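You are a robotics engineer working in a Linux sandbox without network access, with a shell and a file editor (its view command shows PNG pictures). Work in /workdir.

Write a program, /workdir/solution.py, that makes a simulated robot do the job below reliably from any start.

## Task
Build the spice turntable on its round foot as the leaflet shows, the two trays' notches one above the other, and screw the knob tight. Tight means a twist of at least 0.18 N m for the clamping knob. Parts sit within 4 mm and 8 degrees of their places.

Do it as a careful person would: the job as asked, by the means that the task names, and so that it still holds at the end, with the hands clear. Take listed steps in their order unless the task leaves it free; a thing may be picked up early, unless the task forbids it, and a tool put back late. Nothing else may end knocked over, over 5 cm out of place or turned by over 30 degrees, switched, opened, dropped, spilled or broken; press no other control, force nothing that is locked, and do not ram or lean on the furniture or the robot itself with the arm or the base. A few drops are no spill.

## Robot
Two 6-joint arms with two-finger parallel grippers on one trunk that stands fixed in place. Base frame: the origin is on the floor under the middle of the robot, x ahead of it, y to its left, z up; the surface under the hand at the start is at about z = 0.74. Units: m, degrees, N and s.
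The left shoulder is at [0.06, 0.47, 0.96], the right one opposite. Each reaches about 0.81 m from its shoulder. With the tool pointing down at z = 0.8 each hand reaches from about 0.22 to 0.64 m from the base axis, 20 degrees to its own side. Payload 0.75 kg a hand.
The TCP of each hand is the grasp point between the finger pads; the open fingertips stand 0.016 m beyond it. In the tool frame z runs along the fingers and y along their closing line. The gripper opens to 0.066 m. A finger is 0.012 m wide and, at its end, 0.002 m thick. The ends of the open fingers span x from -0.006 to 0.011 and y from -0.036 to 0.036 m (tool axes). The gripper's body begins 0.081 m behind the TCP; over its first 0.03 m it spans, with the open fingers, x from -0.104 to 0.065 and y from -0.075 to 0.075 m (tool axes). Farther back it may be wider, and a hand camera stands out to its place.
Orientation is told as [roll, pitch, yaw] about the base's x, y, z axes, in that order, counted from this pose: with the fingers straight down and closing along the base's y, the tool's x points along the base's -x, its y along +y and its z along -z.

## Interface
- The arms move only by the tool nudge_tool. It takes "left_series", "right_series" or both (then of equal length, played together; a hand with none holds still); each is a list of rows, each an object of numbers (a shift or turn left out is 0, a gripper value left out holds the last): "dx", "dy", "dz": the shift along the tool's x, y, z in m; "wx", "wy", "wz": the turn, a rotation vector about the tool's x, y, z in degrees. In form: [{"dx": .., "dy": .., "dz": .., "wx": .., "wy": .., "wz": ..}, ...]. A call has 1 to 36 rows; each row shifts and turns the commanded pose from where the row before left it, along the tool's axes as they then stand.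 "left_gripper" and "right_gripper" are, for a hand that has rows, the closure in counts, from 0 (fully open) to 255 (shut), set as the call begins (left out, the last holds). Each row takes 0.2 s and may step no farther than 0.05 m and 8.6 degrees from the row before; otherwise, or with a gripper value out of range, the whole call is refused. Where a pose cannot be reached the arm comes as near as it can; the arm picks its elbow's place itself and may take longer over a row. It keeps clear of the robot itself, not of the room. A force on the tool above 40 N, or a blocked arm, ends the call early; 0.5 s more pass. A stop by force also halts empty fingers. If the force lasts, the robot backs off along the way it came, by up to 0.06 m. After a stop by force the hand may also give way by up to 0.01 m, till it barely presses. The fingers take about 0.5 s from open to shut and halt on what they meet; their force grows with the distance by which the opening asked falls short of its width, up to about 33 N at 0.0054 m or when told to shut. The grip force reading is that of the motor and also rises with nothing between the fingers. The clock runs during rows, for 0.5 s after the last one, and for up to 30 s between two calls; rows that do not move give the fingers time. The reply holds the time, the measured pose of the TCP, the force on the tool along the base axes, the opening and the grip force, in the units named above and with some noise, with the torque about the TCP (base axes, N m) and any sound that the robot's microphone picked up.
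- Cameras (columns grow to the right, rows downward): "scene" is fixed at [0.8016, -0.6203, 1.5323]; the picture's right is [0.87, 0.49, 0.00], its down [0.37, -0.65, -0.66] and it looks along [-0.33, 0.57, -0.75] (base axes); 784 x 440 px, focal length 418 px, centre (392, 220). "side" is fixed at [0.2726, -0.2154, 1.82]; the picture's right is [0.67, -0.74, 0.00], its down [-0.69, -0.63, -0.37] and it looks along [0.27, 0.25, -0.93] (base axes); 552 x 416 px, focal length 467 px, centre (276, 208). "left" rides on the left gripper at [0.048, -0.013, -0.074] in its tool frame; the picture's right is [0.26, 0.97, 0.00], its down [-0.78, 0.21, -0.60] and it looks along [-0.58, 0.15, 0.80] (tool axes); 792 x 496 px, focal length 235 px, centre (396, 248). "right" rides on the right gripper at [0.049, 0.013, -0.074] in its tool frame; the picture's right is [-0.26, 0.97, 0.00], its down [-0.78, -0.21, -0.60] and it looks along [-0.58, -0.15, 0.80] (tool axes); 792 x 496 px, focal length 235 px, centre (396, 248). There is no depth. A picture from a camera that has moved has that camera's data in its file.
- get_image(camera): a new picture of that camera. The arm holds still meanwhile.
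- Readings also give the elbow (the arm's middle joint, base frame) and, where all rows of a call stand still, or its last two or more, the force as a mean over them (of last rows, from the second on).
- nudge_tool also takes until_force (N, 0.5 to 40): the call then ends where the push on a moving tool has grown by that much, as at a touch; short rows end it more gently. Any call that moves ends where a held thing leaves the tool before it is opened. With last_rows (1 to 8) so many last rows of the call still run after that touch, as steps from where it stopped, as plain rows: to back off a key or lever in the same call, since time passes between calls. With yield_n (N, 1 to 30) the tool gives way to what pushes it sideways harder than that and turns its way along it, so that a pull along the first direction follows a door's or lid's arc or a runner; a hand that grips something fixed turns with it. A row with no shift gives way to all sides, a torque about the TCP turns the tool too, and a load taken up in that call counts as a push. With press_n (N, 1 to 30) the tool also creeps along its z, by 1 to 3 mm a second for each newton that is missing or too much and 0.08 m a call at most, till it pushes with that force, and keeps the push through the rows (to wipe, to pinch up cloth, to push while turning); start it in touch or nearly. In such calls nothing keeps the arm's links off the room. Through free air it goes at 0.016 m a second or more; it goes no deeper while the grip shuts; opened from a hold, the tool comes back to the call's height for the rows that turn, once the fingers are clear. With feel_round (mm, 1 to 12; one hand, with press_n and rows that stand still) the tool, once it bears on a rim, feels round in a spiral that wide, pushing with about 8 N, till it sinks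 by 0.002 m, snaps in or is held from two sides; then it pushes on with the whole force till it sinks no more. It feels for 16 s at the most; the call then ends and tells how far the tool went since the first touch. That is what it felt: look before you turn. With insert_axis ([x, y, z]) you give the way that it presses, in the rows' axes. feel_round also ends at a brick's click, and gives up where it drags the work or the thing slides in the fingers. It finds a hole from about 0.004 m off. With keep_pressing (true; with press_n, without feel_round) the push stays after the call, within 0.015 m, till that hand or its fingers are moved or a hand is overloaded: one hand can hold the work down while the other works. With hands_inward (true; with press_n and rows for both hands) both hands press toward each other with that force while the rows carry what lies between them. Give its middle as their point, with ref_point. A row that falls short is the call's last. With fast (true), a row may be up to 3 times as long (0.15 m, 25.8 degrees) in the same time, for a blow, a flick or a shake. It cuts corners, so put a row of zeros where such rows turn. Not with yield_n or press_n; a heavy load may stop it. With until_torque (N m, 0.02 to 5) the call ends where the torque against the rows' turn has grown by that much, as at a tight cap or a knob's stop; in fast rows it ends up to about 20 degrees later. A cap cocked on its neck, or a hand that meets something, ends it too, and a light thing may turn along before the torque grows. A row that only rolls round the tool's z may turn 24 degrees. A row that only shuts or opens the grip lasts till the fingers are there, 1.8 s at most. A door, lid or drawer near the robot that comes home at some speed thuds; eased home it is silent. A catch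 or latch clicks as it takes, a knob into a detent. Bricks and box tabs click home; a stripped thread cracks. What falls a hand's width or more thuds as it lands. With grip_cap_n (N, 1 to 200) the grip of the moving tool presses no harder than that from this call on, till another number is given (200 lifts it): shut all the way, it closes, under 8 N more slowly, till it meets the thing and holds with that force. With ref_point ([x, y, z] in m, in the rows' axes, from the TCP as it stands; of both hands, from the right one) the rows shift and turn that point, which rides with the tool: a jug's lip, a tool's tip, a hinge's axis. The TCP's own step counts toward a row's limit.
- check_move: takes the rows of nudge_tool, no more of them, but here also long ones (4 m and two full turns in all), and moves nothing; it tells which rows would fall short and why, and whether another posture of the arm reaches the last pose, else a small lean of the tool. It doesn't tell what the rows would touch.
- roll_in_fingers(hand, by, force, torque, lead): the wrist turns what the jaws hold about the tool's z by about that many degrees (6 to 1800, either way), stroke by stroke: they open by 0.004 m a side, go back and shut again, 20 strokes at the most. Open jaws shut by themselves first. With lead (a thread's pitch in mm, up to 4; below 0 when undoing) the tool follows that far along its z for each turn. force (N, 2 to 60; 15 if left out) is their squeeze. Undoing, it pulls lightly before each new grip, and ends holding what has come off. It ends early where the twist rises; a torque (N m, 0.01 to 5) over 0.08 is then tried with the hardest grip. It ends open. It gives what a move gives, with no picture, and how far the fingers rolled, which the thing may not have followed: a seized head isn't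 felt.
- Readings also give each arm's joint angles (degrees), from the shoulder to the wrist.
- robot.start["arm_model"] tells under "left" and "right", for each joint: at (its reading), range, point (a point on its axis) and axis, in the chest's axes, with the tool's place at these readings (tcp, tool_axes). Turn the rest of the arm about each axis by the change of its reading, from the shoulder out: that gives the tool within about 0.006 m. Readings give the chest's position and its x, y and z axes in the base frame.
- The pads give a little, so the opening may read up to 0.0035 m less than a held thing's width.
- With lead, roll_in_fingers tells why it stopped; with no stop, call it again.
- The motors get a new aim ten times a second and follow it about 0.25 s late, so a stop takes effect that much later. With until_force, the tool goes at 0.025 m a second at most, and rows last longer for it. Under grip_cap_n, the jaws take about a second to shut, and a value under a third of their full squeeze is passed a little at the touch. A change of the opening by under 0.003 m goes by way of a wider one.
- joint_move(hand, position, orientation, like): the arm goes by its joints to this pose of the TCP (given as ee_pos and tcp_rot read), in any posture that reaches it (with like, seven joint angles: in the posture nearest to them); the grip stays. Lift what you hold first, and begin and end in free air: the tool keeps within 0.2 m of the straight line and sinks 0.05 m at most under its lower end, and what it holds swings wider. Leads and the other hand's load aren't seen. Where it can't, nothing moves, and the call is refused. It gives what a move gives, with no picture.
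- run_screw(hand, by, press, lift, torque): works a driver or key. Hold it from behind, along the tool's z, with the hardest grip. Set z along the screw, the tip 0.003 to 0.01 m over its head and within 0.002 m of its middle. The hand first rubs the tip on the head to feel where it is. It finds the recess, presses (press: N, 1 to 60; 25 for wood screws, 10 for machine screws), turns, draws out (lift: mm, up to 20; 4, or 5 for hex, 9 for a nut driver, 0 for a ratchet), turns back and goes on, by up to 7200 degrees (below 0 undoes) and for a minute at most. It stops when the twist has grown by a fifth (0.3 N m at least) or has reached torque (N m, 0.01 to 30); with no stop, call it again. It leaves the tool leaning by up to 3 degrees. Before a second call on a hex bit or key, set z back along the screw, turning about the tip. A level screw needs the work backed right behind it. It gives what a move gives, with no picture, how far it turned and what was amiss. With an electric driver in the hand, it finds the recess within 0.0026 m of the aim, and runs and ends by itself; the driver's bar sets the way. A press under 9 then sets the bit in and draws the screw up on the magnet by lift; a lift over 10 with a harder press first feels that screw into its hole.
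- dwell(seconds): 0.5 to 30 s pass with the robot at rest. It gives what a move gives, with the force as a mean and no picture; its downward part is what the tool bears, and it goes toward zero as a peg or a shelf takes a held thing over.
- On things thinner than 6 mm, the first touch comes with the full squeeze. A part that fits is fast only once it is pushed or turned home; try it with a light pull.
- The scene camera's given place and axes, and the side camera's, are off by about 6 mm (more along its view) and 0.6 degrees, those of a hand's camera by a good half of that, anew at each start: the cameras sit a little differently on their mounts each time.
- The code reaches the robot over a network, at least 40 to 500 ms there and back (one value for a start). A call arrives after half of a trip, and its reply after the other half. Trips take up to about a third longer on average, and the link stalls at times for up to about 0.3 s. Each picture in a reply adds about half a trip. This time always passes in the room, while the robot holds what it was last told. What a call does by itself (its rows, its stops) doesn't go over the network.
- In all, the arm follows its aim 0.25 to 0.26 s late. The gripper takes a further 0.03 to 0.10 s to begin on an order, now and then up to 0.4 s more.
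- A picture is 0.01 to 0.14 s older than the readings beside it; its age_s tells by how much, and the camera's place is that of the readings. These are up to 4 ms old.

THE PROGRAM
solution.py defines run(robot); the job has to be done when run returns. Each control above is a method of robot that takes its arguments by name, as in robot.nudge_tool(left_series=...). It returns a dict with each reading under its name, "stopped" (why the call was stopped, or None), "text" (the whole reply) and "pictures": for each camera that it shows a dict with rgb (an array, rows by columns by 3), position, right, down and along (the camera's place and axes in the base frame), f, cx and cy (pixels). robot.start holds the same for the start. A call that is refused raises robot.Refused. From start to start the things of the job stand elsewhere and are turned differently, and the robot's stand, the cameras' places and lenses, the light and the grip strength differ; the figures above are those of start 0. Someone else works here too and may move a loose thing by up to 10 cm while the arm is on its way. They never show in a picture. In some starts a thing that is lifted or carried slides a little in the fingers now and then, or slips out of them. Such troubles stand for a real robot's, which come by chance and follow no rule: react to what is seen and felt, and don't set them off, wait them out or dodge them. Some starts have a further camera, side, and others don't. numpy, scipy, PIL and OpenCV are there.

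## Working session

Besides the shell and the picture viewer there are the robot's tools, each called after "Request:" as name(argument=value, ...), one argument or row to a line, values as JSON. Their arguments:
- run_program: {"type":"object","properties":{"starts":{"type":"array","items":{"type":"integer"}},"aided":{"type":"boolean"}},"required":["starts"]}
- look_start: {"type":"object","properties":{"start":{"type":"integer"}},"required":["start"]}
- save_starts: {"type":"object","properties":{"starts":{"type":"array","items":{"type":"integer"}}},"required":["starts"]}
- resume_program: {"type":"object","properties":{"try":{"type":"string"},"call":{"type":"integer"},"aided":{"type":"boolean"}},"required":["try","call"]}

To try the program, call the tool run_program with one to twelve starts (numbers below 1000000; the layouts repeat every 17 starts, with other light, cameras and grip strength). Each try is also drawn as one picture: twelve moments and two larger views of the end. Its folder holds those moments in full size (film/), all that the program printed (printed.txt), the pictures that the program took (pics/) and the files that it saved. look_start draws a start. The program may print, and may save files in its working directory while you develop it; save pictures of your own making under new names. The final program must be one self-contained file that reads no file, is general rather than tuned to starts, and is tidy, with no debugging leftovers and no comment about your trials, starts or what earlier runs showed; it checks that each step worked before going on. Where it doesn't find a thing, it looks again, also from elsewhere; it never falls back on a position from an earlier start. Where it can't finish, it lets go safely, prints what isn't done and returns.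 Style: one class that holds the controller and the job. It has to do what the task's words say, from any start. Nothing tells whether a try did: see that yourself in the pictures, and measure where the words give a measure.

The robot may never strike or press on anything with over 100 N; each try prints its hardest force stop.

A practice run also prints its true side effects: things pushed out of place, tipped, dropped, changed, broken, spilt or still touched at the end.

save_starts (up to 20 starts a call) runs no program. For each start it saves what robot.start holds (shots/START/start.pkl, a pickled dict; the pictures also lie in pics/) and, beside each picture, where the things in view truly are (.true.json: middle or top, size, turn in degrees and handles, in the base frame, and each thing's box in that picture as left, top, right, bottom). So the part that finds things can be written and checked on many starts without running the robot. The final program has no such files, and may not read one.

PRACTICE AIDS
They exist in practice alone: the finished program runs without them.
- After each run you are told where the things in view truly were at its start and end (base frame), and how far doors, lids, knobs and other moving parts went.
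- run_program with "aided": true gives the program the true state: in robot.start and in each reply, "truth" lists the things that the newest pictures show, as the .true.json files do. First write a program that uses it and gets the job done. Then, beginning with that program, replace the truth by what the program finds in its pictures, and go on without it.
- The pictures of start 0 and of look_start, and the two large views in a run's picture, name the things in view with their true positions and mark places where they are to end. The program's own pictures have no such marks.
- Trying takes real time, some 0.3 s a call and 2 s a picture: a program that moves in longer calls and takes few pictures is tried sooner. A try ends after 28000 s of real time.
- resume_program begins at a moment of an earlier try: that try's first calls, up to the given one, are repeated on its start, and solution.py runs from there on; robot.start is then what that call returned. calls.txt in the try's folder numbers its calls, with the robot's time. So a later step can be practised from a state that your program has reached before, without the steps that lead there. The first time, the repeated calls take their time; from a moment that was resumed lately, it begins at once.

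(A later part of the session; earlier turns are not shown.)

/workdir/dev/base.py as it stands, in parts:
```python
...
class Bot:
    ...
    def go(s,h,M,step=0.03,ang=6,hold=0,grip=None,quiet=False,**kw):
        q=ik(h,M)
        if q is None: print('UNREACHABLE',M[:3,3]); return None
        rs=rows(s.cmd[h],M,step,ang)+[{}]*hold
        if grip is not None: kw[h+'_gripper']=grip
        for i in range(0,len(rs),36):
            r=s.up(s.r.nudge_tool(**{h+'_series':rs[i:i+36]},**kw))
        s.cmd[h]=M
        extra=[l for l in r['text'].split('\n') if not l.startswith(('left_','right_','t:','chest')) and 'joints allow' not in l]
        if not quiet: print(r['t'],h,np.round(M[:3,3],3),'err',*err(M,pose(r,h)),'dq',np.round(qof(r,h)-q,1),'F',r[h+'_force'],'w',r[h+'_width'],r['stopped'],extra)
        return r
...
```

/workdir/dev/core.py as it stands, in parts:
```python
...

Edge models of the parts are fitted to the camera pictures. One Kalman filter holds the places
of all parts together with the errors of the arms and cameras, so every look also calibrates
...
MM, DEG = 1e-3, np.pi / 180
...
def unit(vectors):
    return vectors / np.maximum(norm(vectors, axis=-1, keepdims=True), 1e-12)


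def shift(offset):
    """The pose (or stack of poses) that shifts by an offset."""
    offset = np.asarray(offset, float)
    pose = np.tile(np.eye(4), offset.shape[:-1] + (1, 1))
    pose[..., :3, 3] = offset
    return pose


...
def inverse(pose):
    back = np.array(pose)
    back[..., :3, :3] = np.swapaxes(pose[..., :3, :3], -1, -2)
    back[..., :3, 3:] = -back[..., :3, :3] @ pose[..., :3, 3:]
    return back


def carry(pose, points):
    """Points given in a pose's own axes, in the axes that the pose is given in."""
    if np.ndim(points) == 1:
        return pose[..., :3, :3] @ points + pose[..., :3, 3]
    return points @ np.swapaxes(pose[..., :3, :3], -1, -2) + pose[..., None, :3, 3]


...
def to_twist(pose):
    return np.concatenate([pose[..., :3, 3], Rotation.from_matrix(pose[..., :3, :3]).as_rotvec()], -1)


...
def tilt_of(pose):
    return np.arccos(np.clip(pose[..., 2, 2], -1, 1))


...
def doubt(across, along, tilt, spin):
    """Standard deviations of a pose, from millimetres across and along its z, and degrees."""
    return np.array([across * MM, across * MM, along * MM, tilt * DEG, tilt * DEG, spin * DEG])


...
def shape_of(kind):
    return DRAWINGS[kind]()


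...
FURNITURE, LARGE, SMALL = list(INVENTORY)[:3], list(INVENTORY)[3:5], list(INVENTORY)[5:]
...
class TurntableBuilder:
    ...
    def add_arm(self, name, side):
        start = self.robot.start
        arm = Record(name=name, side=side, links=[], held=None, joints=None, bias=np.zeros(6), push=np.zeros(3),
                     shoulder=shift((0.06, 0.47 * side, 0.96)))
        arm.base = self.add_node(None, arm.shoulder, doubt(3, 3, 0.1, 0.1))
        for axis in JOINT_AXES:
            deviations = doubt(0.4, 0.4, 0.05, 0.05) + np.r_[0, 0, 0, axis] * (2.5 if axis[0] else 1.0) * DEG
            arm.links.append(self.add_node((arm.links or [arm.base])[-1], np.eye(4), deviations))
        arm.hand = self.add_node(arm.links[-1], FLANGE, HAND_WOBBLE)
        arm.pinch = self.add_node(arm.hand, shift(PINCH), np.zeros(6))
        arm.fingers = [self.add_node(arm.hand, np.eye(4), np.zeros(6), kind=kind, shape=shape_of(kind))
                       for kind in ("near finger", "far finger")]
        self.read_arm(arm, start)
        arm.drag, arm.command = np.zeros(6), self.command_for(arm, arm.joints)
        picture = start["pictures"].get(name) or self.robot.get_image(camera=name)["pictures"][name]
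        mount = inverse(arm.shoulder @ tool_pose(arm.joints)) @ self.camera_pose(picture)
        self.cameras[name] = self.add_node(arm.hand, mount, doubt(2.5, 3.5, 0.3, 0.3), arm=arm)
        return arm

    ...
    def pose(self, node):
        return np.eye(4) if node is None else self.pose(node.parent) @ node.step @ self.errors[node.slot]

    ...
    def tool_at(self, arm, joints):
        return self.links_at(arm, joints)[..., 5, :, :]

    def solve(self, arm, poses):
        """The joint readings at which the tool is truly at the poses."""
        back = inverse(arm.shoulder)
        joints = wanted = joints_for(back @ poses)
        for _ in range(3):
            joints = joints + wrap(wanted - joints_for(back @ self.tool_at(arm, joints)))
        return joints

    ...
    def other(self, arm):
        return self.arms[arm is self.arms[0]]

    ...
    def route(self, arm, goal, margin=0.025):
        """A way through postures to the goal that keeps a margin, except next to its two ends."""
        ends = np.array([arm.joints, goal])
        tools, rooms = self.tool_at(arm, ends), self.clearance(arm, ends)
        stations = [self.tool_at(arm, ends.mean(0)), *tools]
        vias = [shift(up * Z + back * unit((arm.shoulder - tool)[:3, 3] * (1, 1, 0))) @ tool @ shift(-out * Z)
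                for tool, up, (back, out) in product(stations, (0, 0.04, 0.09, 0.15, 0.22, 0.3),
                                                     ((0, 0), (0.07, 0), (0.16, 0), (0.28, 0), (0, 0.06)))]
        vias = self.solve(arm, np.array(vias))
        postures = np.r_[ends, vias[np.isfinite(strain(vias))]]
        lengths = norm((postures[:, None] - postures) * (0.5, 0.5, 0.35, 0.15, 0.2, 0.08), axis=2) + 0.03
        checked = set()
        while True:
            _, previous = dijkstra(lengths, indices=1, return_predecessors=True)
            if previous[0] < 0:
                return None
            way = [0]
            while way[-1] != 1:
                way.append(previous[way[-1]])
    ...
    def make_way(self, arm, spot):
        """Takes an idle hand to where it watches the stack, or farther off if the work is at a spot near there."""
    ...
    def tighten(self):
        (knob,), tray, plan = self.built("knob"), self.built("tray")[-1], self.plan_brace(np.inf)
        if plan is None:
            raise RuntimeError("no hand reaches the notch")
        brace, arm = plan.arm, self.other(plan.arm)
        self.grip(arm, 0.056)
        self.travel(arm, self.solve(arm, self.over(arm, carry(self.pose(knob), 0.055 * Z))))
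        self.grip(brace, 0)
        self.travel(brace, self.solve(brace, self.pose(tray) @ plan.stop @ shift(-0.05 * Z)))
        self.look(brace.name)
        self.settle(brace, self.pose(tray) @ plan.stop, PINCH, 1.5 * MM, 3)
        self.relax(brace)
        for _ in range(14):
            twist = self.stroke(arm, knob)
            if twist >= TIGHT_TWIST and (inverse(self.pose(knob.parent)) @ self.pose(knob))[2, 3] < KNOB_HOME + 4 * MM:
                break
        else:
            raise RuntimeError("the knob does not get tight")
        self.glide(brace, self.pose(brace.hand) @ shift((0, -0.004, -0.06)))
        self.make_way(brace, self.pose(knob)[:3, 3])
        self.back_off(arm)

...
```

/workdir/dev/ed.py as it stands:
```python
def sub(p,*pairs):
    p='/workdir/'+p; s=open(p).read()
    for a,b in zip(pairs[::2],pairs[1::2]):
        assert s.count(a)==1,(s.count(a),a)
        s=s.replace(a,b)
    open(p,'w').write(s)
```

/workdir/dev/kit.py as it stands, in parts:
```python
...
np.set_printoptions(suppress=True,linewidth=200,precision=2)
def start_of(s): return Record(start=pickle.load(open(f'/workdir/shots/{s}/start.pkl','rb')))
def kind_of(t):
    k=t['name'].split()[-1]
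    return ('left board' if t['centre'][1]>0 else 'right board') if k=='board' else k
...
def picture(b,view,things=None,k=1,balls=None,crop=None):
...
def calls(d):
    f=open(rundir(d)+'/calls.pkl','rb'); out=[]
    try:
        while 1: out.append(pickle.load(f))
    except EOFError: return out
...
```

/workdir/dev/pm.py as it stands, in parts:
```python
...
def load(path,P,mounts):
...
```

```bash
cd /workdir && export OMP_NUM_THREADS=1; python3 - <<'E'
import sys; sys.path.insert(0,'dev')
from ed import sub
sub('src/70_stack.py','''        brace, arm = plan.arm, self.other(plan.arm)
''','''        brace, arm = plan.arm, self.other(plan.arm)
        self.make_way(brace, self.pose(knob)[:3, 3])
''')
sub('src/50_motion.py','''        vias = [shift(up * Z + back * unit((arm.shoulder - tool)[:3, 3] * (1, 1, 0))) @ tool @ shift(-out * Z)
                for tool, up, (back, out) in product(stations, (0, 0.04, 0.09, 0.15, 0.22, 0.3),
                                                     ((0, 0), (0.07, 0), (0.16, 0), (0.28, 0), (0, 0.06)))]
        vias = self.solve(arm, np.array(vias))
''','''        vias = [shift(up * Z + back * unit((arm.shoulder - tool)[:3, 3] * (1, 1, 0))) @ tool @ shift(-out * Z)
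                for tool, up, (back, out) in product(stations, (0, 0.04, 0.09, 0.15, 0.22, 0.3),
                                                     ((0, 0), (0.07, 0), (0.16, 0), (0.28, 0), (0, 0.06)))]
        vias = self.solve(arm, np.array(vias))
        vias = np.concatenate([vias] + [vias[::5] + np.eye(6)[0] * waist * DEG for waist in (-15, 15)])
''')
E
cat > dev/harness.py <<'E'
from kit import *
import traceback
U=doubt(1,1,1,1)
class Counter:
    def __init__(s,r): s.r=r; s.start=r.start; s.Refused=r.Refused; s.n=0; s.t=0; s.f=open('calls.pkl','wb'); s.truth=r.start.get('truth'); pickle.dump(r.start,open('start.pkl','wb'))
    def __getattr__(s,k):
        def f(**a):
            if os.path.exists('/workdir/STOP') or os.path.exists('STOP') or s.n>=s.most: raise SystemError('stopped')
            s.n+=1; r=getattr(s.r,k)(**a); s.t=r.get('t',s.t); s.truth=r.get('truth') or s.truth
            pickle.dump((s.n,k,a,{**r,'pictures':{c:{**p,'rgb':None} for c,p in (r.get('pictures') or {}).items()}}),s.f); s.f.flush()
            if k!='get_image':
                ex=[l for l in r['text'].split('\n') if not l.startswith(('left_','right_','t:','chest','stop')) and 'joints allow' not in l]
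                if ex or r['stopped']: print('   !!',s.n,k,r['stopped'],ex)
            return r
        return f
    most=2000
def err(T,kind,pose):
    ts=[t for t in T or [] if kind_of(t)==kind]
    if not ts: return ''
    c=carry(pose,shape_of(kind).middle); t=min(ts,key=lambda t:norm(c-t['centre']))
    return f"e{norm(c-t['centre'])*1e3:.0f}"+(f"t{t['tilt']}" if t['tilt'] else '')
class Dev(TurntableBuilder):
    loud=False; skip=0; until=None; most_troubles=12
    def say(s,*a): print(f'[{s.robot.n} {s.robot.t:.0f}s]',*a); sys.stdout.flush()
    def take_in(s,v):
        super().take_in(v); a=v.camera.arm
        s.say('look',v.name,' '.join(f"{s.nodes[k].kind[:4]}{'*' if a and a.held is s.nodes[k] else '+' if s.nodes[k].built else ''}{int(q*100)}" for k,q in v.matches.items() if q<.4 or s.nodes[k].built or (a and a.held is s.nodes[k])),
              np.round(to_twist(s.errors[a.pinch.slot])/U,1) if a and a.held else '')
        cv2.imwrite(f'o{s.robot.n:04d}.jpg',picture(s,v)); return v
    def drive(s,arm,path,free=True):
        want=s.tool_at(arm,path[-1]); p0=s.pose(arm.hand); super().drive(arm,path,free); M=s.pose(arm.hand)
        s.say('move' if free else 'push',arm.name[0],len(path),'by',np.round((want-p0)[:3,3]*1e3,1),'err',np.round((M-want)[:3,3]*1e3,1),round(norm(to_twist(inverse(want)@M)[3:])/DEG,1),'F',arm.force,'w',round(arm.width*1e3,1))
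    def close_on(s,p):
        s.say('# take',p.thing.kind,p.arm.name,f'cost {p.cost:.1f} lean',round(float(np.arctan2(-p.grasp[2,0],abs(p.grasp[2,2]))/DEG)),'drop',getattr(p,'drop',''),s.pose(p.thing)[:3,3]); super().close_on(p)
    def put_aside(s,t): s.say('# aside',t.kind); return super().put_aside(t)
    def spin(s,p,a): s.say('# spin',round(a/DEG)); super().spin(p,a)
    def study(s,w,views):
        r=super().study(w,views)
        s.say('## study',''.join(str(int(v.good)) for v in views),' '.join(f"{t.kind[:4]}:{err(s.robot.truth,t.kind,s.pose(t))+('T%d'%(tilt_of(s.pose(t))/DEG) if tilt_of(s.pose(t))>.04 else '') if t.known else 'MISSING'}" for t in w)); return r
    def note_offers(s,offers,fallen):
        for kind in dict.fromkeys(o.kind for o in offers):
            if kind in SMALL: s.say('offer',kind[:5],' | '.join(f"{'F'+str(round(tilt_of(o.pose)/DEG)) if fallen else ''} {o.spot[:2]} {err(s.robot.truth,kind,o.pose)} q{o.worth:.2f}" for o in offers if o.kind==kind))
    def true(s,*kinds):
        if not s.robot.truth: return ''
        f=[t for t in s.robot.truth if kind_of(t)=='foot']; s.foot0=np.r_[f[0]['centre'][:2],0] if f else getattr(s,'foot0',0)
        return ' '.join(f"{kind_of(t)[:4]}{np.round((t['centre']-s.foot0)*1e3)}y{t['yaw']}t{t['tilt']}" for t in s.robot.truth if kind_of(t) in kinds and norm((t['centre']-s.foot0)[:2])<.1)
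    def note_seat(s,step,t,e): s.say('## seat',step.name,np.round(to_twist(e)/U,1),s.true(t.kind))
    def note_stroke(s,a,idle,tw): s.say('# stroke',idle,np.array(tw[1:]),'w',round(a.width*1e3,1),s.true('knob','pole'))
    def note_lean(s,l): s.say('## lean',l*1e3,s.true('knob','pole'))
    def note_trouble(s,e):
        s.say('### TROUBLE',e,[f.name for f in traceback.extract_tb(e.__traceback__)][1:]); s.most_troubles-=1
        if s.most_troubles<0: raise SystemError('too many troubles')
    def persist(s,action):
        return True if s.skip else super().persist(action)
    def note_done(s,name):
        if s.skip: s.skip-=1; return
        s.ndone=getattr(s,'ndone',0)+1; s.say('=== done',name,'cpu',round(time.process_time()))
        pickle.dump({k:v for k,v in s.__dict__.items() if k not in('robot','skip','most_troubles','until')},open(f'ck{s.robot.n}.pkl','wb'))
        if name==s.until: raise SystemError('until')
def main(robot,resume=None,cls=Dev,job=None,**more):
    out=sys.stdout; sys.stdout=open('out.txt','w'); t=time.time(); os.system('cp /workdir/dev/core.py core_used.txt')
    try:
        if resume:
            b=cls.__new__(cls); b.__dict__.update(pickle.load(open(resume,'rb'))); b.robot=Counter(robot); b.skip=b.ndone
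        else: b=cls(Counter(robot))
        b.__dict__.update(more); job(b) if job else b.run()
    except Exception: print('### CRASH'); traceback.print_exc(file=sys.stdout,limit=-4)
    print('=== real',round(time.time()-t),'cpu',round(time.process_time())); sys.stdout.flush(); sys.stdout=out
E
cat > solution.py <<'E'
import sys;sys.path.insert(0,'/workdir/dev')
from harness import *
def run(robot): main(robot,most_troubles=5)
E
cat > g <<'E'
#!/bin/bash
# ./g RUN [pattern] : main lines of all tries of a run
for d in /workdir/runs/${1}*; do echo "--- $(basename $d)"; grep -E "${2:-##|!!|Not done|=== real|Error}" $d/out.txt | sed 's/  */ /g; s/\[ /[/g; s/ \]/]/g; s/\. / /g; s/\.\]/]/g' | cut -c1-${W:-200}; done
E
chmod +x g; ./build.sh;  timeout 550 python3 dev/mock.py 1 | cut -c1-600
```

```text
== 1 (-0.03, ['bearing', 'collar']) ASIDE:beaL0.9/15 (-0.03, ['collar']) ASIDE:colR1.3/25 (-0.03, []) fooL1.1/20 beaL1.6/10 polR0.2/35 supL1.6/50 traR1.6/30 divL1.4/30 divR0.6/25 tubL0.3/30 supR0.8/35 traL1.5/25 divR0.5/20 divL3.5/-30 colR1.2/20 SPIN40:colR0.3/20 knoL1.9/10 brace ('left', np.float64(0.7)) | calls 471 48 s
```

Request:
run_program(
  starts=[21,22,34],
  aided=true,
)

```text
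start 21: the program ran to its end; ended at 1018 s after 732 calls; force stops 0; side effects: none; picture: runs/033_start21/film.png
truly, at the start (base frame, m): turntable foot middle [0.618, 0.066, 0.763], turned 46.0 degrees; ball bearing middle [0.465, 0.01, 0.748], turned -135.0 degrees; turntable pole middle [0.596, -0.092, 0.867], turned 83.0 degrees; tray support middle [0.384, 0.2, 0.753], turned -55.0 degrees; tray divider middle [0.48, 0.405, 0.771], turned 0.0 degrees; tray divider middle [0.48, 0.46, 0.771], turned 0.0 degrees; turntable tray middle [0.645, 0.38, 0.765], turned -90.0 degrees; spacer tube middle [0.449, 0.364, 0.782], turned -158.0 degrees; tray support middle [0.429, 0.085, 0.753], turned 92.0 degrees; tray divider middle [0.477, -0.279, 0.771], turned 3.0 degrees; tray divider middle [0.48, -0.334, 0.771], turned 3.0 degrees; turntable tray middle [0.64, -0.246, 0.765], turned -177.0 degrees; top collar middle [0.374, -0.28, 0.748], turned 80.0 degrees; clamping knob middle [0.422, -0.416, 0.752], turned 1.0 degrees; parts board middle [0.589, -0.213, 0.764], turned -87.0 degrees; parts board middle [0.595, 0.345, 0.754], turned -90.0 degrees
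truly, at the end (base frame, m): turntable foot middle [0.29, -0.036, 0.763], turned 48.0 degrees; ball bearing middle [0.29, -0.036, 0.788], turned 75.0 degrees; turntable pole middle [0.29, -0.036, 0.877], turned -163.0 degrees; tray support middle [0.289, -0.037, 0.815], turned -73.0 degrees; tray divider middle [0.235, -0.057, 0.961], turned -159.0 degrees; tray divider middle [0.311, -0.093, 0.961], turned -69.0 degrees; turntable tray middle [0.29, -0.036, 0.841], turned 106.0 degrees; spacer tube middle [0.29, -0.036, 0.882], turned -163.0 degrees; tray support middle [0.29, -0.036, 0.925], turned 110.0 degrees; tray divider middle [0.232, -0.053, 0.851], turned 16.0 degrees; tray divider middle [0.307, -0.094, 0.851], turned 106.0 degrees; turntable tray middle [0.29, -0.036, 0.951], turned 111.0 degrees; top collar middle [0.29, -0.037, 0.97], turned 108.0 degrees; clamping knob middle [0.29, -0.036, 0.99], turned -63.0 degrees; parts board middle [0.594, 0.345, 0.754], turned -90.0 degrees; parts board middle [0.587, -0.215, 0.764], turned -87.0 degrees

start 22: the program ran to its end; ended at 1762 s after 765 calls; force stops 0; side effects: none; picture: runs/033_start22/film.png
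truly, at the start (base frame, m): turntable foot middle [0.563, 0.04, 0.763], turned -50.0 degrees; ball bearing middle [0.373, 0.285, 0.76], turned 73.0 degrees; turntable pole middle [0.565, -0.098, 0.867], turned -134.0 degrees; tray support middle [0.47, 0.234, 0.765], turned 101.0 degrees; tray divider middle [0.42, 0.418, 0.771], turned -3.0 degrees; tray divider middle [0.422, 0.473, 0.771], turned -3.0 degrees; turntable tray middle [0.583, 0.386, 0.765], turned -93.0 degrees; spacer tube middle [0.558, 0.241, 0.782], turned -165.0 degrees; tray support middle [0.385, 0.029, 0.753], turned 134.0 degrees; tray divider middle [0.43, -0.285, 0.771], turned 0.0 degrees; tray divider middle [0.43, -0.34, 0.771], turned 0.0 degrees; turntable tray middle [0.595, -0.26, 0.765], turned -180.0 degrees; top collar middle [0.343, -0.196, 0.748], turned 80.0 degrees; clamping knob middle [0.416, 0.145, 0.752], turned 176.0 degrees; parts board middle [0.545, -0.225, 0.764], turned -90.0 degrees; parts board middle [0.532, 0.353, 0.754], turned -93.0 degrees
truly, at the end (base frame, m): turntable foot middle [0.306, 0.027, 0.763], turned -42.0 degrees; turntable pole middle [0.303, 0.029, 0.877], turned 61.0 degrees; tray support middle [0.47, 0.234, 0.765], turned 101.0 degrees; tray divider middle [0.42, 0.418, 0.771], turned -3.0 degrees; tray divider middle [0.422, 0.473, 0.771], turned -3.0 degrees; turntable tray middle [0.304, 0.029, 0.842], turned 61.0 degrees; spacer tube middle [0.31, 0.097, 0.846], turned 157.0 degrees; tray support middle [0.305, 0.028, 0.816], turned 151.0 degrees; tray divider middle [0.25, 0.059, 0.849], turned -29.0 degrees; tray divider middle [0.276, -0.02, 0.852], turned 61.0 degrees; turntable tray middle [0.595, -0.26, 0.765], turned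 -180.0 degrees; clamping knob middle [0.416, 0.145, 0.752], turned 176.0 degrees; parts board middle [0.545, -0.225, 0.764], turned -90.0 degrees; parts board middle [0.532, 0.353, 0.754], turned -93.0 degrees; leaflet middle [0.831, 0.04, 0.873], turned -90.0 degrees

start 34: the program ran to its end; ended at 1115 s after 762 calls; force stops 0; side effects: none; picture: runs/033_start34/film.png
truly, at the start (base frame, m): turntable foot middle [0.634, 0.018, 0.763], turned 6.0 degrees; ball bearing middle [0.418, 0.02, 0.748], turned 94.0 degrees; turntable pole middle [0.501, 0.046, 0.855], turned 167.0 degrees; tray support middle [0.645, 0.173, 0.753], turned -138.0 degrees; tray divider middle [0.453, 0.408, 0.771], turned 6.0 degrees; tray divider middle [0.447, 0.463, 0.771], turned 6.0 degrees; turntable tray middle [0.62, 0.4, 0.765], turned -84.0 degrees; spacer tube middle [0.539, 0.139, 0.77], turned -105.0 degrees; tray support middle [0.437, -0.204, 0.765], turned -176.0 degrees; tray divider middle [0.48, -0.285, 0.771], turned 0.0 degrees; tray divider middle [0.48, -0.34, 0.771], turned 0.0 degrees; turntable tray middle [0.645, -0.26, 0.765], turned -180.0 degrees; top collar middle [0.457, 0.152, 0.748], turned -17.0 degrees; clamping knob middle [0.52, -0.117, 0.764], turned -94.0 degrees; parts board middle [0.574, 0.36, 0.754], turned -84.0 degrees
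truly, at the end (base frame, m): turntable foot middle [0.309, 0.025, 0.763], turned 16.0 degrees; ball bearing middle [0.309, 0.026, 0.788], turned 47.0 degrees; tray support middle [0.31, 0.026, 0.925], turned 132.0 degrees; tray divider middle [0.355, 0.066, 0.851], turned -139.0 degrees; tray divider middle [0.352, 0.068, 0.961], turned -135.0 degrees; turntable tray middle [0.309, 0.026, 0.841], turned -49.0 degrees; spacer tube middle [0.309, 0.026, 0.882], turned 131.0 degrees; tray support middle [0.309, 0.025, 0.815], turned -49.0 degrees; tray divider middle [0.268, 0.067, 0.961], turned 135.0 degrees; turntable tray middle [0.309, 0.026, 0.951], turned -45.0 degrees; top collar middle [0.31, 0.026, 0.97], turned -48.0 degrees; clamping knob middle [0.309, 0.026, 0.99], turned 91.0 degrees; parts board middle [0.574, 0.36, 0.754], turned -84.0 degrees; parts board middle [0.594, -0.226, 0.764], turned -90.0 degrees
```

```bash
cd /workdir; ./g 033
```

```text
--- 033_start21
[9 9s] ## study 11 righ:e6 left:e7 leaf: tray:e6 tray:e6 foot:e6 divi:MISSING divi:MISSING divi:MISSING divi:MISSING pole:MISSING supp:MISSING supp:MISSING tube:MISSING bear:MISSING coll:MISSING knob:
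[27 42s] ## study 111111111111 righ:e3 left:e5 leaf: tray:e5 tray:e4 foot:e4 divi:e3 divi:e3 divi:e5 divi:e5 pole:e4 supp:e4 supp:e4 tube:e5 bear:e4 coll:e4 knob:e4
[81 146s] ## study 1111 divi:e3
[151 241s] ## seat bearing [0.5 -0.3 0.3 0.1 0.8 -0] bear[0 1 788]y81.0t0
[181 284s] ## seat pole [-0.2 0.5 0.6 -0.1 -0.2 0.8] pole[0 1 877]y-144.0t0
[211 326s] ## seat lower support [-0.7 0.7 -0.5 0.5 0.5 0.3] supp[-1 0 815]y-54.0t0
[243 382s] ## seat lower tray [0.1 0.6 -0.4 0.2 0.2 0] tray[-1 1 841]y125.0t0
[282 427s] ## seat first divider [-0 -0 1.4 -0.1 1 -0.3] divi[-50 -34 851]y35.0t0
[319 467s] ## seat second divider [0.2 -0.5 1.3 -0.6 0.1 0] divi[-50 -33 851]y34.0t0 divi[33 -50 851]y124.0t0
[352 512s] ## seat tube [0.7 -0.1 0.3 0 -0.6 0.3] tube[0 1 882]y-146.0t0
[379 549s] ## seat upper support [-0.4 -0.5 0.2 -0.4 0 -0.5] supp[-1 0 815]y-56.0t0 supp[0 0 925]y124.0t0
[410 590s] ## seat upper tray [-0.1 -0.2 -0.1 -0.1 -0.4 -0.7] tray[0 0 841]y123.0t0 tray[-1 0 951]y123.0t0
[448 642s] ## seat third divider [-2 0.5 0.1 0.3 0.1 -0.2] divi[-49 -32 960]y-147.0t2 divi[-51 -32 851]y33.0t0 divi[33 -50 851]y123.0t0
[487 688s] ## seat fourth divider [1.1 -0.1 0.1 0.4 0.3 0.3] divi[-49 -32 960]y-147.0t2 divi[33 -52 960]y-57.0t2 divi[-51 -32 851]y33.0t0 divi[33 -51 851]y123.0t0
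[515 732s] ### TROUBLE the collar has not gone in ['install', 'thread', 'check_depth']
[537 755s] ## seat collar [0.6 0.3 1.7 -4.2 4 0.5] coll[0 -1 971]y-146.0t6
[537 755s] ### TROUBLE the collar does not sit ['install']
[573 801s] ## seat collar [0.1 0.1 0.4 -0.9 -0.9 0.2] coll[0 0 970]y124.0t1
[605 848s] ## seat knob [1.1 -0.3 -1.1 0.5 -0 -0.4] knob[0 0 998]y178.0t0
[730 1007s] ## lean [0.59 -0.44 0] pole[0 0 877]y-163.0t0 knob[0 0 990]y-63.0t0
=== real 1446 cpu 212
--- 033_start22
[9 10s] ## study 11 righ:e5 left:e5 leaf: tray:e6 tray:e26 foot:e5 divi:MISSING divi:MISSING divi:MISSING divi:MISSING pole:MISSING supp:MISSING supp:MISSING tube:MISSING bear:MISSING coll:MISSING kno
[27 47s] ## study 111111111111 righ:MISSING left:e6 leaf: tray:e5 tray:e6 foot:e5 divi:e6 divi:e6 divi:MISSING divi:MISSING pole:e12 supp:e4 supp:e3 tube:e5 bear:e4 coll:MISSING knob:e4
[45 115s] ## study 1111111111111111111111 righ:e5 left:e6 leaf: tray:e5 tray:e5 foot:e5 divi:e6 divi:e6 divi:e5 divi:e4 pole:e13 supp:e4 supp:e3 tube:e5 bear:e4 coll:e4 knob:e3
[134 285s] ## seat bearing [-0.2 0.2 -0.4 -1.1 0.2 -1] bear[0 0 788]y101.0t0
[173 344s] ### TROUBLE the pole is not seen in its place ['install']
[178 348s] ## study 11 pole:MISSING
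[194 377s] ## study 11011110011 pole:MISSING
[204 405s] ## study 11011110011111111 pole:e3t106T106
[235 474s] ## seat pole [0.3 -0.2 1.1 0.2 0.2 -3.3] pole[0 0 877]y62.0t0
[263 522s] ## seat lower support [0.3 -0.9 0.2 -0.7 -0.8 -0.7] supp[1 0 815]y152.0t0
[294 588s] ## seat lower tray [0.5 0.3 0 -0 -0.1 -0] tray[0 0 841]y62.0t0
[335 646s] ## seat first divider [0.7 0.1 1.3 0.2 -0.6 -0.2] divi[-54 29 851]y-28.0t0
[374 699s] ## seat second divider [-0.7 0.7 -0.4 1.5 -0.4 0] divi[-55 27 851]y-27.0t1 divi[-29 -55 850]y63.0t1
[409 753s] ### TROUBLE the tube is not seen in its place ['install']
[422 770s] ## study 1111 tube:MISSING
[440 804s] ## study 11111111111111 tube:MISSING
[450 833s] ## study 11111111111111111111 tube:MISSING
[460 863s] ## study 11111111111111111111111111 tube:MISSING
[478 910s] ## study 111111111111111111111111111111111111 tube:MISSING
[488 950s] ## study 111111111111111111111111111111111111111111 tube:MISSING
[498 992s] ## study 111111111111111111111111111111111111111111111111 tube:MISSING
[498 992s] ### TROUBLE no tube is found ['install', 'prepare', 'loose']
[511 1034s] ## study 1111 tube:MISSING
[529 1068s] ## study 11111111111111 tube:MISSING
[539 1097s] ## study 11111111111111111111 tube:MISSING
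[549 1126s] ## study 11111111111111111111111111 tube:MISSING
[567 1171s] ## study 111111111111111111111111111111111111 tube:MISSING
[577 1210s] ## study 111111111111111111111111111111111111111111 tube:MISSING
[587 1252s] ## study 111111111111111111111111111111111111111111111111 tube:MISSING
[587 1252s] ### TROUBLE no tube is found ['install', 'prepare', 'loose']
[600 1295s] ## study 1111 tube:MISSING
[618 1329s] ## study 11111111111111 tube:MISSING
[628 1356s] ## study 11111111111111111111 tube:MISSING
[638 1387s] ## study 11111111111111111111101111 tube:MISSING
[656 1432s] ## study 111111111111111111111011111111111111 tube:MISSING
[666 1474s] ## study 111111111111111111111011111111111111111111 tube:MISSING
[676 1516s] ## study 111111111111111111111011111111111111111111111111 tube:MISSING
[676 1516s] ### TROUBLE no tube is found ['install', 'prepare', 'loose']
[689 1551s] ## study 1111 tube:MISSING
[707 1584s] ## study 11111111111111 tube:MISSING
[717 1611s] ## study 11111111111111111111 tube:MISSING
[727 1640s] ## study 11111111111111111111111111 tube:MISSING
[745 1685s] ## study 111111111111111111111111111111111111 tube:MISSING
[755 1722s] ## study 111111111111111111111111111111111111111111 tube:MISSING
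[765 1761s] ## study 111111111111111111111111111111111111111111111111 tube:MISSING
[765 1761s] ### TROUBLE no tube is found ['install', 'prepare', 'loose']
### CRASH
 raise RuntimeError(f"no {kind} is found")
RuntimeError: no tube is found
 if s.most_troubles<0: raise SystemError('too many troubles')
SystemError: too many troubles
=== real 2107 cpu 690
--- 033_start34
[9 9s] ## study 11 righ:e4 left:e6 leaf: tray:e6 tray:e5 foot:e5 divi:MISSING divi:MISSING divi:MISSING divi:MISSING pole:MISSING supp:MISSING supp:MISSING tube:MISSING bear:MISSING coll:MISSING knob:
[27 43s] ## study 111111111111 righ:e4 left:e4 leaf: tray:e5 tray:e4 foot:e4 divi:e4 divi:e4 divi:e3 divi:e4 pole:e4 supp:e4 supp:e4 tube:e4 bear:e3 coll:e4 knob:e4
[141 235s] ## seat bearing [-1 0.3 -0.5 -0.9 -0.4 -0.4] bear[0 0 788]y51.0t0
[170 282s] ## seat pole [-0 -0.4 0.3 -0.5 0 -2.8] pole[0 1 877]y59.0t0
[202 335s] ## seat lower support [-0.2 0.1 -0 0.6 -0.2 -0.2] supp[0 0 815]y-31.0t0
[232 390s] ## seat lower tray [0.3 -0.2 -0.1 0 -0.1 -0.3] tray[0 0 841]y-31.0t0
[268 437s] ## seat first divider [-0.3 -0 1.3 1 -1.2 -0.2] divi[31 54 850]y-120.0t1
[275 448s] ## study 1111 divi:e4
[315 498s] ## seat second divider [-0.8 -0.1 1.8 -0.4 -0.8 0] divi[31 54 850]y-121.0t1 divi[-52 32 850]y-31.0t1
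[347 549s] ## seat tube [-0.5 0.9 0.3 -0.1 -0.1 -1.5] tube[0 1 882]y149.0t0
[373 587s] ## seat upper support [0.2 0.5 -0.1 0.1 0.2 -0.3] supp[0 1 925]y149.0t0 supp[0 0 815]y-31.0t0
[402 631s] ## seat upper tray [0.4 -0.4 -0.2 0 -0.1 0.2] tray[0 0 841]y-31.0t0 tray[0 0 951]y-31.0t0
[441 679s] ## seat third divider [0.6 -0.1 -0.6 0.3 -0.5 -0.1] divi[31 53 851]y-121.0t0 divi[31 53 960]y-121.0t1 divi[-52 31 851]y-31.0t0
[479 729s] ## seat fourth divider [0.5 -0.3 -0.3 -0 0.3 -0.8] divi[31 53 851]y-121.0t0 divi[31 53 960]y-121.0t2 divi[-52 32 851]y-31.0t0 divi[-52 32 960]y148.0t2
[509 772s] ## seat collar [0.4 0.6 -0.7 1.1 -0.7 0.2] coll[0 0 970]y-31.0t1
 !! 538 nudge_tool None ['heard: thud']
[540 816s] ### TROUBLE the knob is not seen in its place ['install']
[553 831s] ## study 1111 knob:e5
[589 880s] ## seat knob [0.6 -0.3 0.1 0.1 1.1 -0.8] knob[0 0 999]y162.0t0
[736 1077s] ## lean [1.47 11.56 0] pole[1 6 878]y40.0t3 knob[1 12 990]y90.0t3
[760 1103s] ## lean [0.49 0.8 0] pole[0 1 877]y41.0t0 knob[0 1 990]y91.0t0
=== real 1569 cpu 221
```

View /workdir/runs/033_start21/film.png

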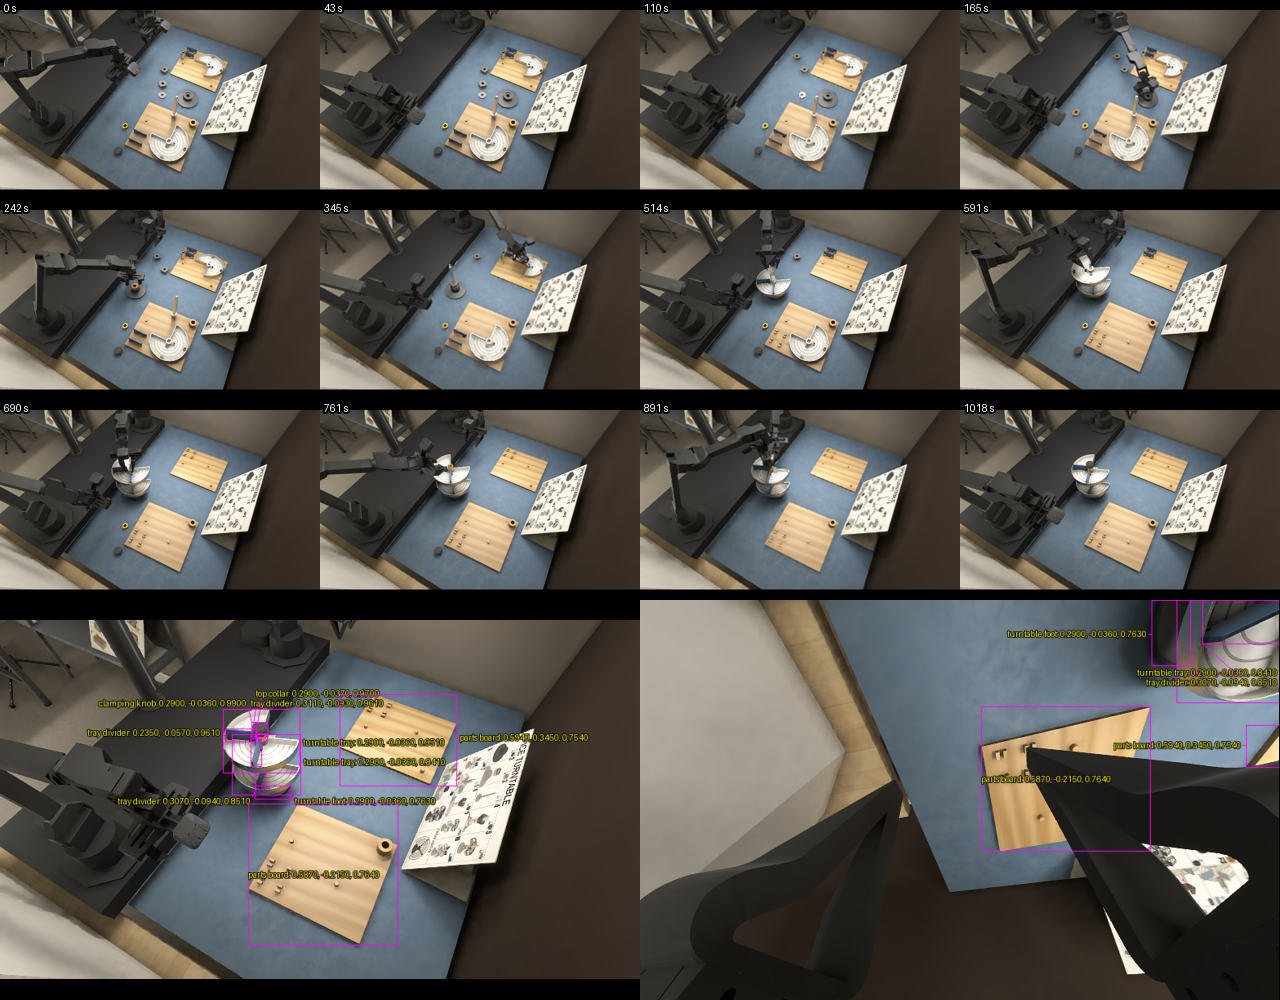

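```bash
cd /workdir && cat > l <<'E'
#!/bin/bash
# ./l RUN from to : log lines of calls from..to
d=$(ls -d /workdir/runs/*${1} | tail -1); awk -v a=$2 -v b=$3 '{n=substr($1,2)+0} /^ +!!/{n=$2} n>=a && n<=b' $d/out.txt | sed 's/  */ /g; s/\[ /[/g; s/ \]/]/g; s/\. / /g; s/\.\]/]/g; s/ [0-9]*s\]/]/' | cut -c1-${W:-170}
E
chmod +x l; ./l 033_start22 135 173; echo; ./l 033_start22 376 409
```

```text
[135] look scene foot+79 pole19 bear+33 divi37 
[135] # take pole right cost 0.2 lean 35 drop 0.0 [0.58 -0.08 0.74]
[136] move l 13 by [0.5 228 121.8] err [-1.9 -0.1 -1.5] 0.4 F [1.4 -1.2 0.6] w 66.0
[138] move r 12 by [246.7 92.6 -17.5] err [-1.7 -0.4 2.8] 0.5 F [-2.7 -2.4 -0.1] w 44.9
[139] look right 
[140] move r 4 by [6.5 4.5 -40.9] err [0.7 -0.1 3.3] 0.2 F [0 1 1] w 44.9
[141] move r 1 by [-0.7 0.1 -3.3] err [0.8 -0.3 1] 0.2 F [0.8 1.1 0.4] w 44.9
[142] look right 
[144] move r 1 by [2 0.3 1.5] err [-1.7 0.4 -0.6] 0.2 F [-4.8 -2.6 -0.5] w 37.8
[145] move r 1 by [1.7 -0.4 0.6] err [-0.1 0.4 -0.4] 0.2 F [-3.7 -1.6 0.4] w 37.8
[146] move r 3 by [10.7 13 -24.2] err [1.1 -0 1.3] 0.4 F [-4.4 -2.4 0] w 37.8
[147] move r 1 by [-1.1 0 -1.3] err [0.9 0.1 0] 0.2 F [3.5 2.3 -0.6] w 37.8
[148] move r 1 by [-0.9 -0.1 -0] err [-0.3 0.3 -1.6] 0.3 F [2.6 2 -0.7] w 37.8
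[149] move r 1 by [0.3 -0.3 1.6] err [-1.1 -0.7 -2.5] 0.5 F [1.2 -0.8 -0.2] w 37.8
[151] look right pole*84 [-0.2 -0.6 -1.5 -1.7 -2.3 -3.6]
[152] move r 4 by [0 0 30] err [-1.1 -1.4 -9.8] 1.0 F [0.6 -0.5 -2.7] w 15.4
[153] look right pole*70 [0.1 -0.4 -3.3 -1.1 -2.1 -2.6]
[154] move r 14 by [-272.6 97.5 73.1] err [3.4 -3.3 3.1] 0.8 F [2.8 3.5 -1] w 15.4
[155] look right pole*67 bear+73 foot+66 [-0.3 -0.5 -3.8 -1.2 -2.2 -2.8]
[156] look left foot+89 bear+64 
[157] move r 4 by [1.7 12.9 -41.6] err [1 -1.3 4.8] 0.7 F [-0.3 0.3 -0.4] w 15.4
[158] move r 1 by [-1 1.3 -4.8] err [0.7 0.2 1.9] 0.4 F [0.4 1 -0.4] w 15.4
[159] move r 1 by [-0.7 -0.2 -1.9] err [-1.5 0.3 1] 0.6 F [0.3 0.1 -0.8] w 15.4
[160] look right pole*81 bear+89 foot+71 [-1.1 -0.5 -4.9 -1.1 -0.3 -1.5]
[161] look left foot+88 bear+62 
[162] move r 1 by [1.5 -0 -2.1] err [0.6 -0.5 -1.9] 0.1 F [2.5 2.5 -2.1] w 15.4
[163] move r 1 by [-0.6 0.5 1.9] err [0.9 -0.9 -2.3] 0.7 F [0.3 0 -2.8] w 15.4
[164] move r 1 by [-0.9 0.9 2.3] err [-0.4 -0.2 -1.1] 0.3 F [-0.8 -0.9 -2.8] w 15.4
[165] move r 1 by [0.4 0.2 1.1] err [0.6 0.7 -0.3] 0.3 F [2.6 2.7 -2.3] w 15.4
[166] move r 1 by [-0.6 -0.7 0.3] err [0.4 0.6 -0.3] 0.2 F [2.1 2.9 -3.2] w 15.4
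[167] push r 17 by [5.8 11.3 -16.7] err [-1.1 -0.8 7.8] 0.7 F [-1.2 -3 5] w 15.4
[168] push r 11 by [-0.8 -3.5 -47] err [-3.4 19.3 43.9] 5.5 F [-0.8 3.2 20.1] w 15.4
[169] push r 2 by [-0.2 -0.6 -1.9] err [-0.9 0.9 2.1] 0.3 F [-0.5 -0.1 -3.1] w 15.4
[171] move r 3 by [5.9 -20.6 27.7] err [-0.6 1.4 2.1] 0.6 F [2.3 3.6 -1.1] w 38.5
[172] look right pole27 foot+69 bear+89 
[173] look left foot+72 pole23 bear+30 
[173] ### TROUBLE the pole is not seen in its place ['install']

[376] move r 10 by [34.8 -161.7 66.4] err [-2.5 1.1 0.2] 0.6 F [2.1 1.9 0.3] w 26.8
[379] move l 12 by [236.8 11 -87.4] err [-1.5 -0.5 0.5] 0.4 F [-2.6 0.6 0.2] w 51.0
[380] look left foot+63 tray+34 bear+64 supp+71 pole+62 
[381] move l 4 by [12 -8.5 -39.3] err [-0.2 -0.6 2.4] 0.6 F [-3.5 1.1 0.2] w 51.0
[382] look left foot+73 bear+60 pole+55 
[383] move l 3 by [5.1 -13.5 -28.3] err [-0 -0.8 1.5] 0.6 F [-3.4 0.1 1.1] w 51.0
[384] move l 1 by [0 0.8 -1.5] err [-0.6 -0.6 -1] 0.1 F [0.2 -0.4 1.2] w 51.0
[385] move l 1 by [0.6 0.6 1] err [0.1 -0.8 -0.7] 0.4 F [3 -1.2 -0.3] w 51.0
[386] move l 1 by [-0.1 0.8 0.7] err [-0.4 -0.3 -0.7] 0.1 F [0.1 0.2 -2.5] w 51.0
[388] look left tube*87 foot+70 tray+76 [-0.8 0.9 -1.2 -0.5 -0 0.1]
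[389] move l 4 by [0 0 30] err [-1.1 0.9 -4.4] 0.6 F [1.8 -0.2 -2.3] w 27.7
[390] look left tube*91 foot+68 tray+56 [-0.8 0.9 -1.1 -0.5 -0 0.2]
[391] move l 18 by [-250.9 -197.9 255.1] err [2.7 4.5 -2.7] 1.2 F [1.1 -2.1 -0.3] w 27.7
[392] look left tray+19 tube*86 pole+25 divi+32 [-0.8 0.9 -1.2 -0.7 -0.3 0.3]
[393] look right tray+24 divi+40 foot+66 pole+73 divi+20 
[394] move l 3 by [-4.4 -9.3 -32.8] err [1.7 1.9 2.8] 0.5 F [-0.4 -0.6 0.8] w 27.7
[395] move l 1 by [-1.7 -1.9 -2.8] err [0.4 0 1.2] 0.3 F [-0.5 0.5 1.1] w 27.7
[396] look left tray+36 tube*88 pole+61 divi+36 [-1 1 -0.7 -0.6 -0.4 0.3]
[397] look right tray+29 divi+0 foot+66 pole+73 divi+25 
[398] move l 1 by [1.5 2.4 0.3] err [0.1 -1 -1.9] 0.2 F [2.4 -3.6 0.2] w 27.7
[399] move l 1 by [-0.1 1 1.9] err [-0.1 0.5 -1.9] 0.5 F [1.1 -0.7 -2.4] w 27.7
[400] move l 1 by [0.1 -0.5 1.9] err [1.1 -0.2 0.1] 0.2 F [1 -0.8 -2] w 27.7
[401] move l 1 by [-1.1 0.2 -0.1] err [0.9 -0.3 2.1] 0.5 F [2.8 -1.6 0.4] w 27.7
[402] move l 1 by [-0.9 0.3 -2.1] err [0 0.2 1.8] 0.2 F [-0.3 0.6 -0.4] w 27.7
[403] push l 14 by [-0.1 0 -43.4] err [5.8 5.2 11] 1.4 F [0.6 6 6.5] w 27.7
[404] push l 20 by [-6.2 -5.1 -117.3] err [10.5 10.9 1.9] 1.1 F [1.5 11 6.9] w 27.5
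[405] push l 2 by [-0.4 0.6 -1.5] err [2.1 6 -2.3] 0.9 F [-0.2 7.4 2] w 27.5
[407] move l 3 by [1.9 17.1 30.5] err [-1.8 -0.3 -0.4] 0.4 F [2.1 -3.6 -0.3] w 50.6
[408] look left tray+29 divi+68 pole+66 foot+78 supp+62 tube34 
[409] look right tray+63 foot+66 divi+70 pole+72 divi+53 
[409] ### TROUBLE the tube is not seen in its place ['install']
```

```bash
cd /workdir && ./l 033_start22 366 375; ./l 033_start21 505 537; echo;  ./l 033_start34 522 540; W=780 ./m 033_start22 160 161 396 397
```

```text
[366] move r 1 by [-0.5 0.5 2.3] err [0.1 -0.3 -1.4] 0.1 F [1.6 4.3 -1.1] w 3.7
[367] move r 1 by [-0.1 0.3 1.4] err [0.3 -1 -0.7] 0.2 F [0.5 2.1 -1.2] w 3.7
[368] move r 1 by [-0.3 1 0.7] err [-0.3 -0.2 0.2] 0.1 F [0.2 0.1 -2.1] w 3.7
[369] push r 7 by [-1 -2.4 -18.7] err [1.9 0.4 3.2] 0.3 F [0.5 0.7 1.1] w 3.7
[370] push r 2 by [-0.4 -0.9 -1.5] err [-0.4 0.7 1.3] 0.3 F [0.3 1.5 -1.2] w 3.7
[372] move r 3 by [-6.8 -14.7 31] err [1.4 1.6 0.2] 0.2 F [1.2 3.2 -0.2] w 26.8
[373] look right tray+87 pole+88 divi+87 foot+22 
[374] look left tray+69 pole+79 foot+69 divi+65 
[374] ## seat second divider [-0.7 0.7 -0.4 1.5 -0.4 0] divi[-55 27 851]y-27.0t1 divi[-29 -55 850]y63.0t1
[374] === done second divider cpu 209
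[375] look scene tray+60 pole+71 divi+48 foot+71 divi+48 
[375] # take tube left cost 0.2 lean 30 drop 0.0 [0.56 0.25 0.75]
[505] look right tray+70 divi+93 divi+64 coll*92 pole+72 [-0.2 0.1 -0.5 0.2 -0.4 -0.2]
[506] look left tray+53 tray+61 foot+70 divi+63 supp+65 divi+72 supp+65 divi+46 pole+50 tube+71 divi+72 bear+57 
[507] move r 3 by [3.7 9.6 -34.1] err [-1.8 -1.8 2] 0.3 F [-0.5 0.9 0.7] w 31.0
[508] move r 1 by [1.8 1.8 -2] err [-0.6 -0.7 -0.8] 0.4 F [-2.8 -3.2 -2.2] w 31.0
[509] look right tray+87 divi+95 divi+83 coll*89 pole+71 [-0.4 0.1 0 0.1 -0.3 -0.2]
[510] look left tray+57 tray+69 foot+77 divi+66 supp+74 divi+75 pole+66 divi+46 tube+65 supp+38 divi+70 bear+47 
[511] move r 1 by [0.1 9.6 1.1] err [-1.1 -0.6 -0.7] 0.2 F [-1.4 -3.6 -3] w 31.0
[512] look right tray+84 divi+93 divi+71 coll*90 pole+8 [-0.5 0 0.2 0.2 -0.2 -0.4]
[513] look left tray+39 tray+66 foot+77 divi+59 supp+70 divi+65 pole+54 tube+60 divi+51 supp+58 divi+68 bear+42 
[514] move r 1 by [1.2 -1 0.6] err [0.1 0.5 -0.1] 0.2 F [1.5 2.6 1] w 31.0
[515] push r 14 by [-0.4 -0.8 -36.4] err [3 1.8 15] 2.3 F [-1.6 -1.3 10.7] w 31.0
[515] ### TROUBLE the collar has not gone in ['install', 'thread', 'check_depth']
[516] push l 1 by [0 0 -0] err [0.1 -0 0] 0.0 F [0.5 -0.3 0] w 65.8
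[517] push r 1 by [0 0 -0] err [0.4 0.4 0] 0.1 F [-0.6 -0.6 0.4] w 30.8
[518] move r 4 by [0 -0 30] err [1.1 0.1 -2.6] 0.2 F [-0.3 0.2 -2.4] w 30.8
[519] look right tray+83 divi+91 divi+80 coll*88 pole+73 [-1.2 0 -0.9 -0.6 27.9 -2.2]
[523] look left tray+56 tray+59 foot+71 divi+81 pole+45 tube+73 divi+56 supp+67 bear+62 divi+47 supp+47 divi+72 
[523] look right tray+81 divi+94 divi+77 coll*87 pole+77 [-1.2 0 -0.9 -0.9 27.9 -2.3]
[523] look scene tray+58 tray+64 divi+73 divi+54 divi+53 foot+61 pole+61 
[523] look side tray+66 tray+62 divi+16 divi+29 
[524] look scene tray+60 tray+65 divi+73 divi+56 divi+51 foot+63 pole+51 
[525] move r 8 by [-9.7 -23.2 27.7] err [0.1 -0.9 -0] 0.4 F [2.2 2.5 -0.2] w 30.8
[526] look right tray+86 divi+96 coll*93 divi+83 pole+76 [-1.2 0 -0.9 -0.9 27.8 -2.4]
[527] look left tray+67 tray+59 foot+72 divi+81 divi+55 tube+74 supp+69 pole+55 divi+49 bear+55 divi+70 supp+54 
[528] move r 4 by [4.6 9.4 -36.7] err [0.3 -1.1 0.4] 0.3 F [0.8 0.3 0.5] w 30.8
[529] look right tray+85 divi+93 divi+79 coll*92 pole+72 [-1.2 0 -0.8 -0.9 27.7 -2.2]
[530] look left tray+60 tray+69 foot+73 divi+80 divi+55 tube+76 supp+74 pole+62 divi+46 bear+55 divi+75 supp+57 
[531] push r 14 by [-1 0.4 -36.3] err [1.1 1.4 5.2] 0.7 F [-2.5 -3.1 3.9] w 30.8
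[532] push r 5 by [-1.6 -2 3] err [0.6 0.6 1.6] 0.5 F [-0.3 -0.4 1] w 30.8
[533] push r 2 by [-0.5 -0.4 -1.8] err [0.8 0.1 1.4] 0.2 F [-0.2 1.4 -1] w 30.8
[535] move r 3 by [-6.1 -25.5 23.2] err [-0.1 0.7 1] 0.5 F [1.3 2.3 -0.6] w 53.9
[536] look right tray+80 divi+87 divi+82 pole+67 
[537] look left tray+53 tray+67 foot+78 divi+57 divi+78 tube+77 supp+72 divi+41 bear+49 supp+58 divi+71 pole+40 
[537] ## seat collar [0.6 0.3 1.7 -4.2 4 0.5] coll[0 -1 971]y-146.0t6
[537] ### TROUBLE the collar does not sit ['install']

[522] move r 4 by [-0 -0 30] err [-1.2 -0.8 -6.7] 0.8 F [0.7 1.3 -1.4] w 40.5
[523] look right knob*76 [-0.5 -0.2 -0.8 -1.6 1.8 0.6]
[524] move r 18 by [-215.3 134.4 258.6] err [4.3 -0.2 2.8] 0.9 F [3.6 7.4 2.2] w 40.5
[525] look right tray+69 tray+75 knob*87 coll+70 supp+0 divi+55 pole+57 foot+67 supp+42 [-0.6 -0.2 -0.7 -1.5 0.8 0.8]
[526] look left tray+76 tray+71 divi+75 divi+61 foot+67 divi+66 divi+64 coll+33 tube+41 pole+35 
[527] move r 4 by [-1.4 6.3 -40.7] err [0.2 -0.6 4.1] 0.2 F [0.8 0.5 0.8] w 40.5
[528] move r 1 by [-0.2 0.6 -4.1] err [0.3 0.2 -4.2] 0.4 F [3 6.1 1.3] w 40.5
[529] move r 1 by [-0.3 -0.2 4.2] err [-0.7 -0.4 -0.4] 0.3 F [0.6 0.6 -1.6] w 40.5
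[530] look right tray+65 tray+74 knob*81 supp+66 coll+75 foot+74 supp+32 tube+34 [-0.4 -0 -1.2 -1.8 0.6 1.2]
[531] look left tray+77 tray+79 divi+75 divi+61 foot+70 divi+62 divi+64 tube+68 coll+55 pole+47 
[532] move r 1 by [0.7 1.3 -0.1] err [0.3 -0.1 -3.3] 0.6 F [3.8 6.3 1.7] w 40.5
[533] move r 1 by [-0.3 0.1 3.3] err [0.3 0.4 -0.3] 0.3 F [2.7 6 1.6] w 40.5
[534] push r 6 by [-0.6 -1.2 -13.7] err [0 0.1 10] 1.2 F [1.1 4.5 4.3] w 40.5
[535] push r 20 by [2.1 -1.2 -4.8] err [-0.1 0.7 5.3] 0.6 F [-1.7 -6.3 -2.7] w 40.5
[536] push r 2 by [-0.2 -0 -1.6] err [-0.4 -0.7 2.9] 0.2 F [0.2 -1.3 -1.3] w 40.5
 !! 538 nudge_tool None ['heard: thud']
[538] move r 2 by [-4.2 0.2 19.6] err [-0.7 -0.1 6.6] 0.6 F [-1.7 -4.3 -0.5] w 63.2
[539] look right tray+82 divi+77 knob25 divi+71 coll+76 
[540] look left tray+70 tray+74 divi+77 divi+61 foot+71 divi+60 divi+68 coll+53 knob4 tube+64 
[540] ### TROUBLE the knob is not seen in its place ['install']
```

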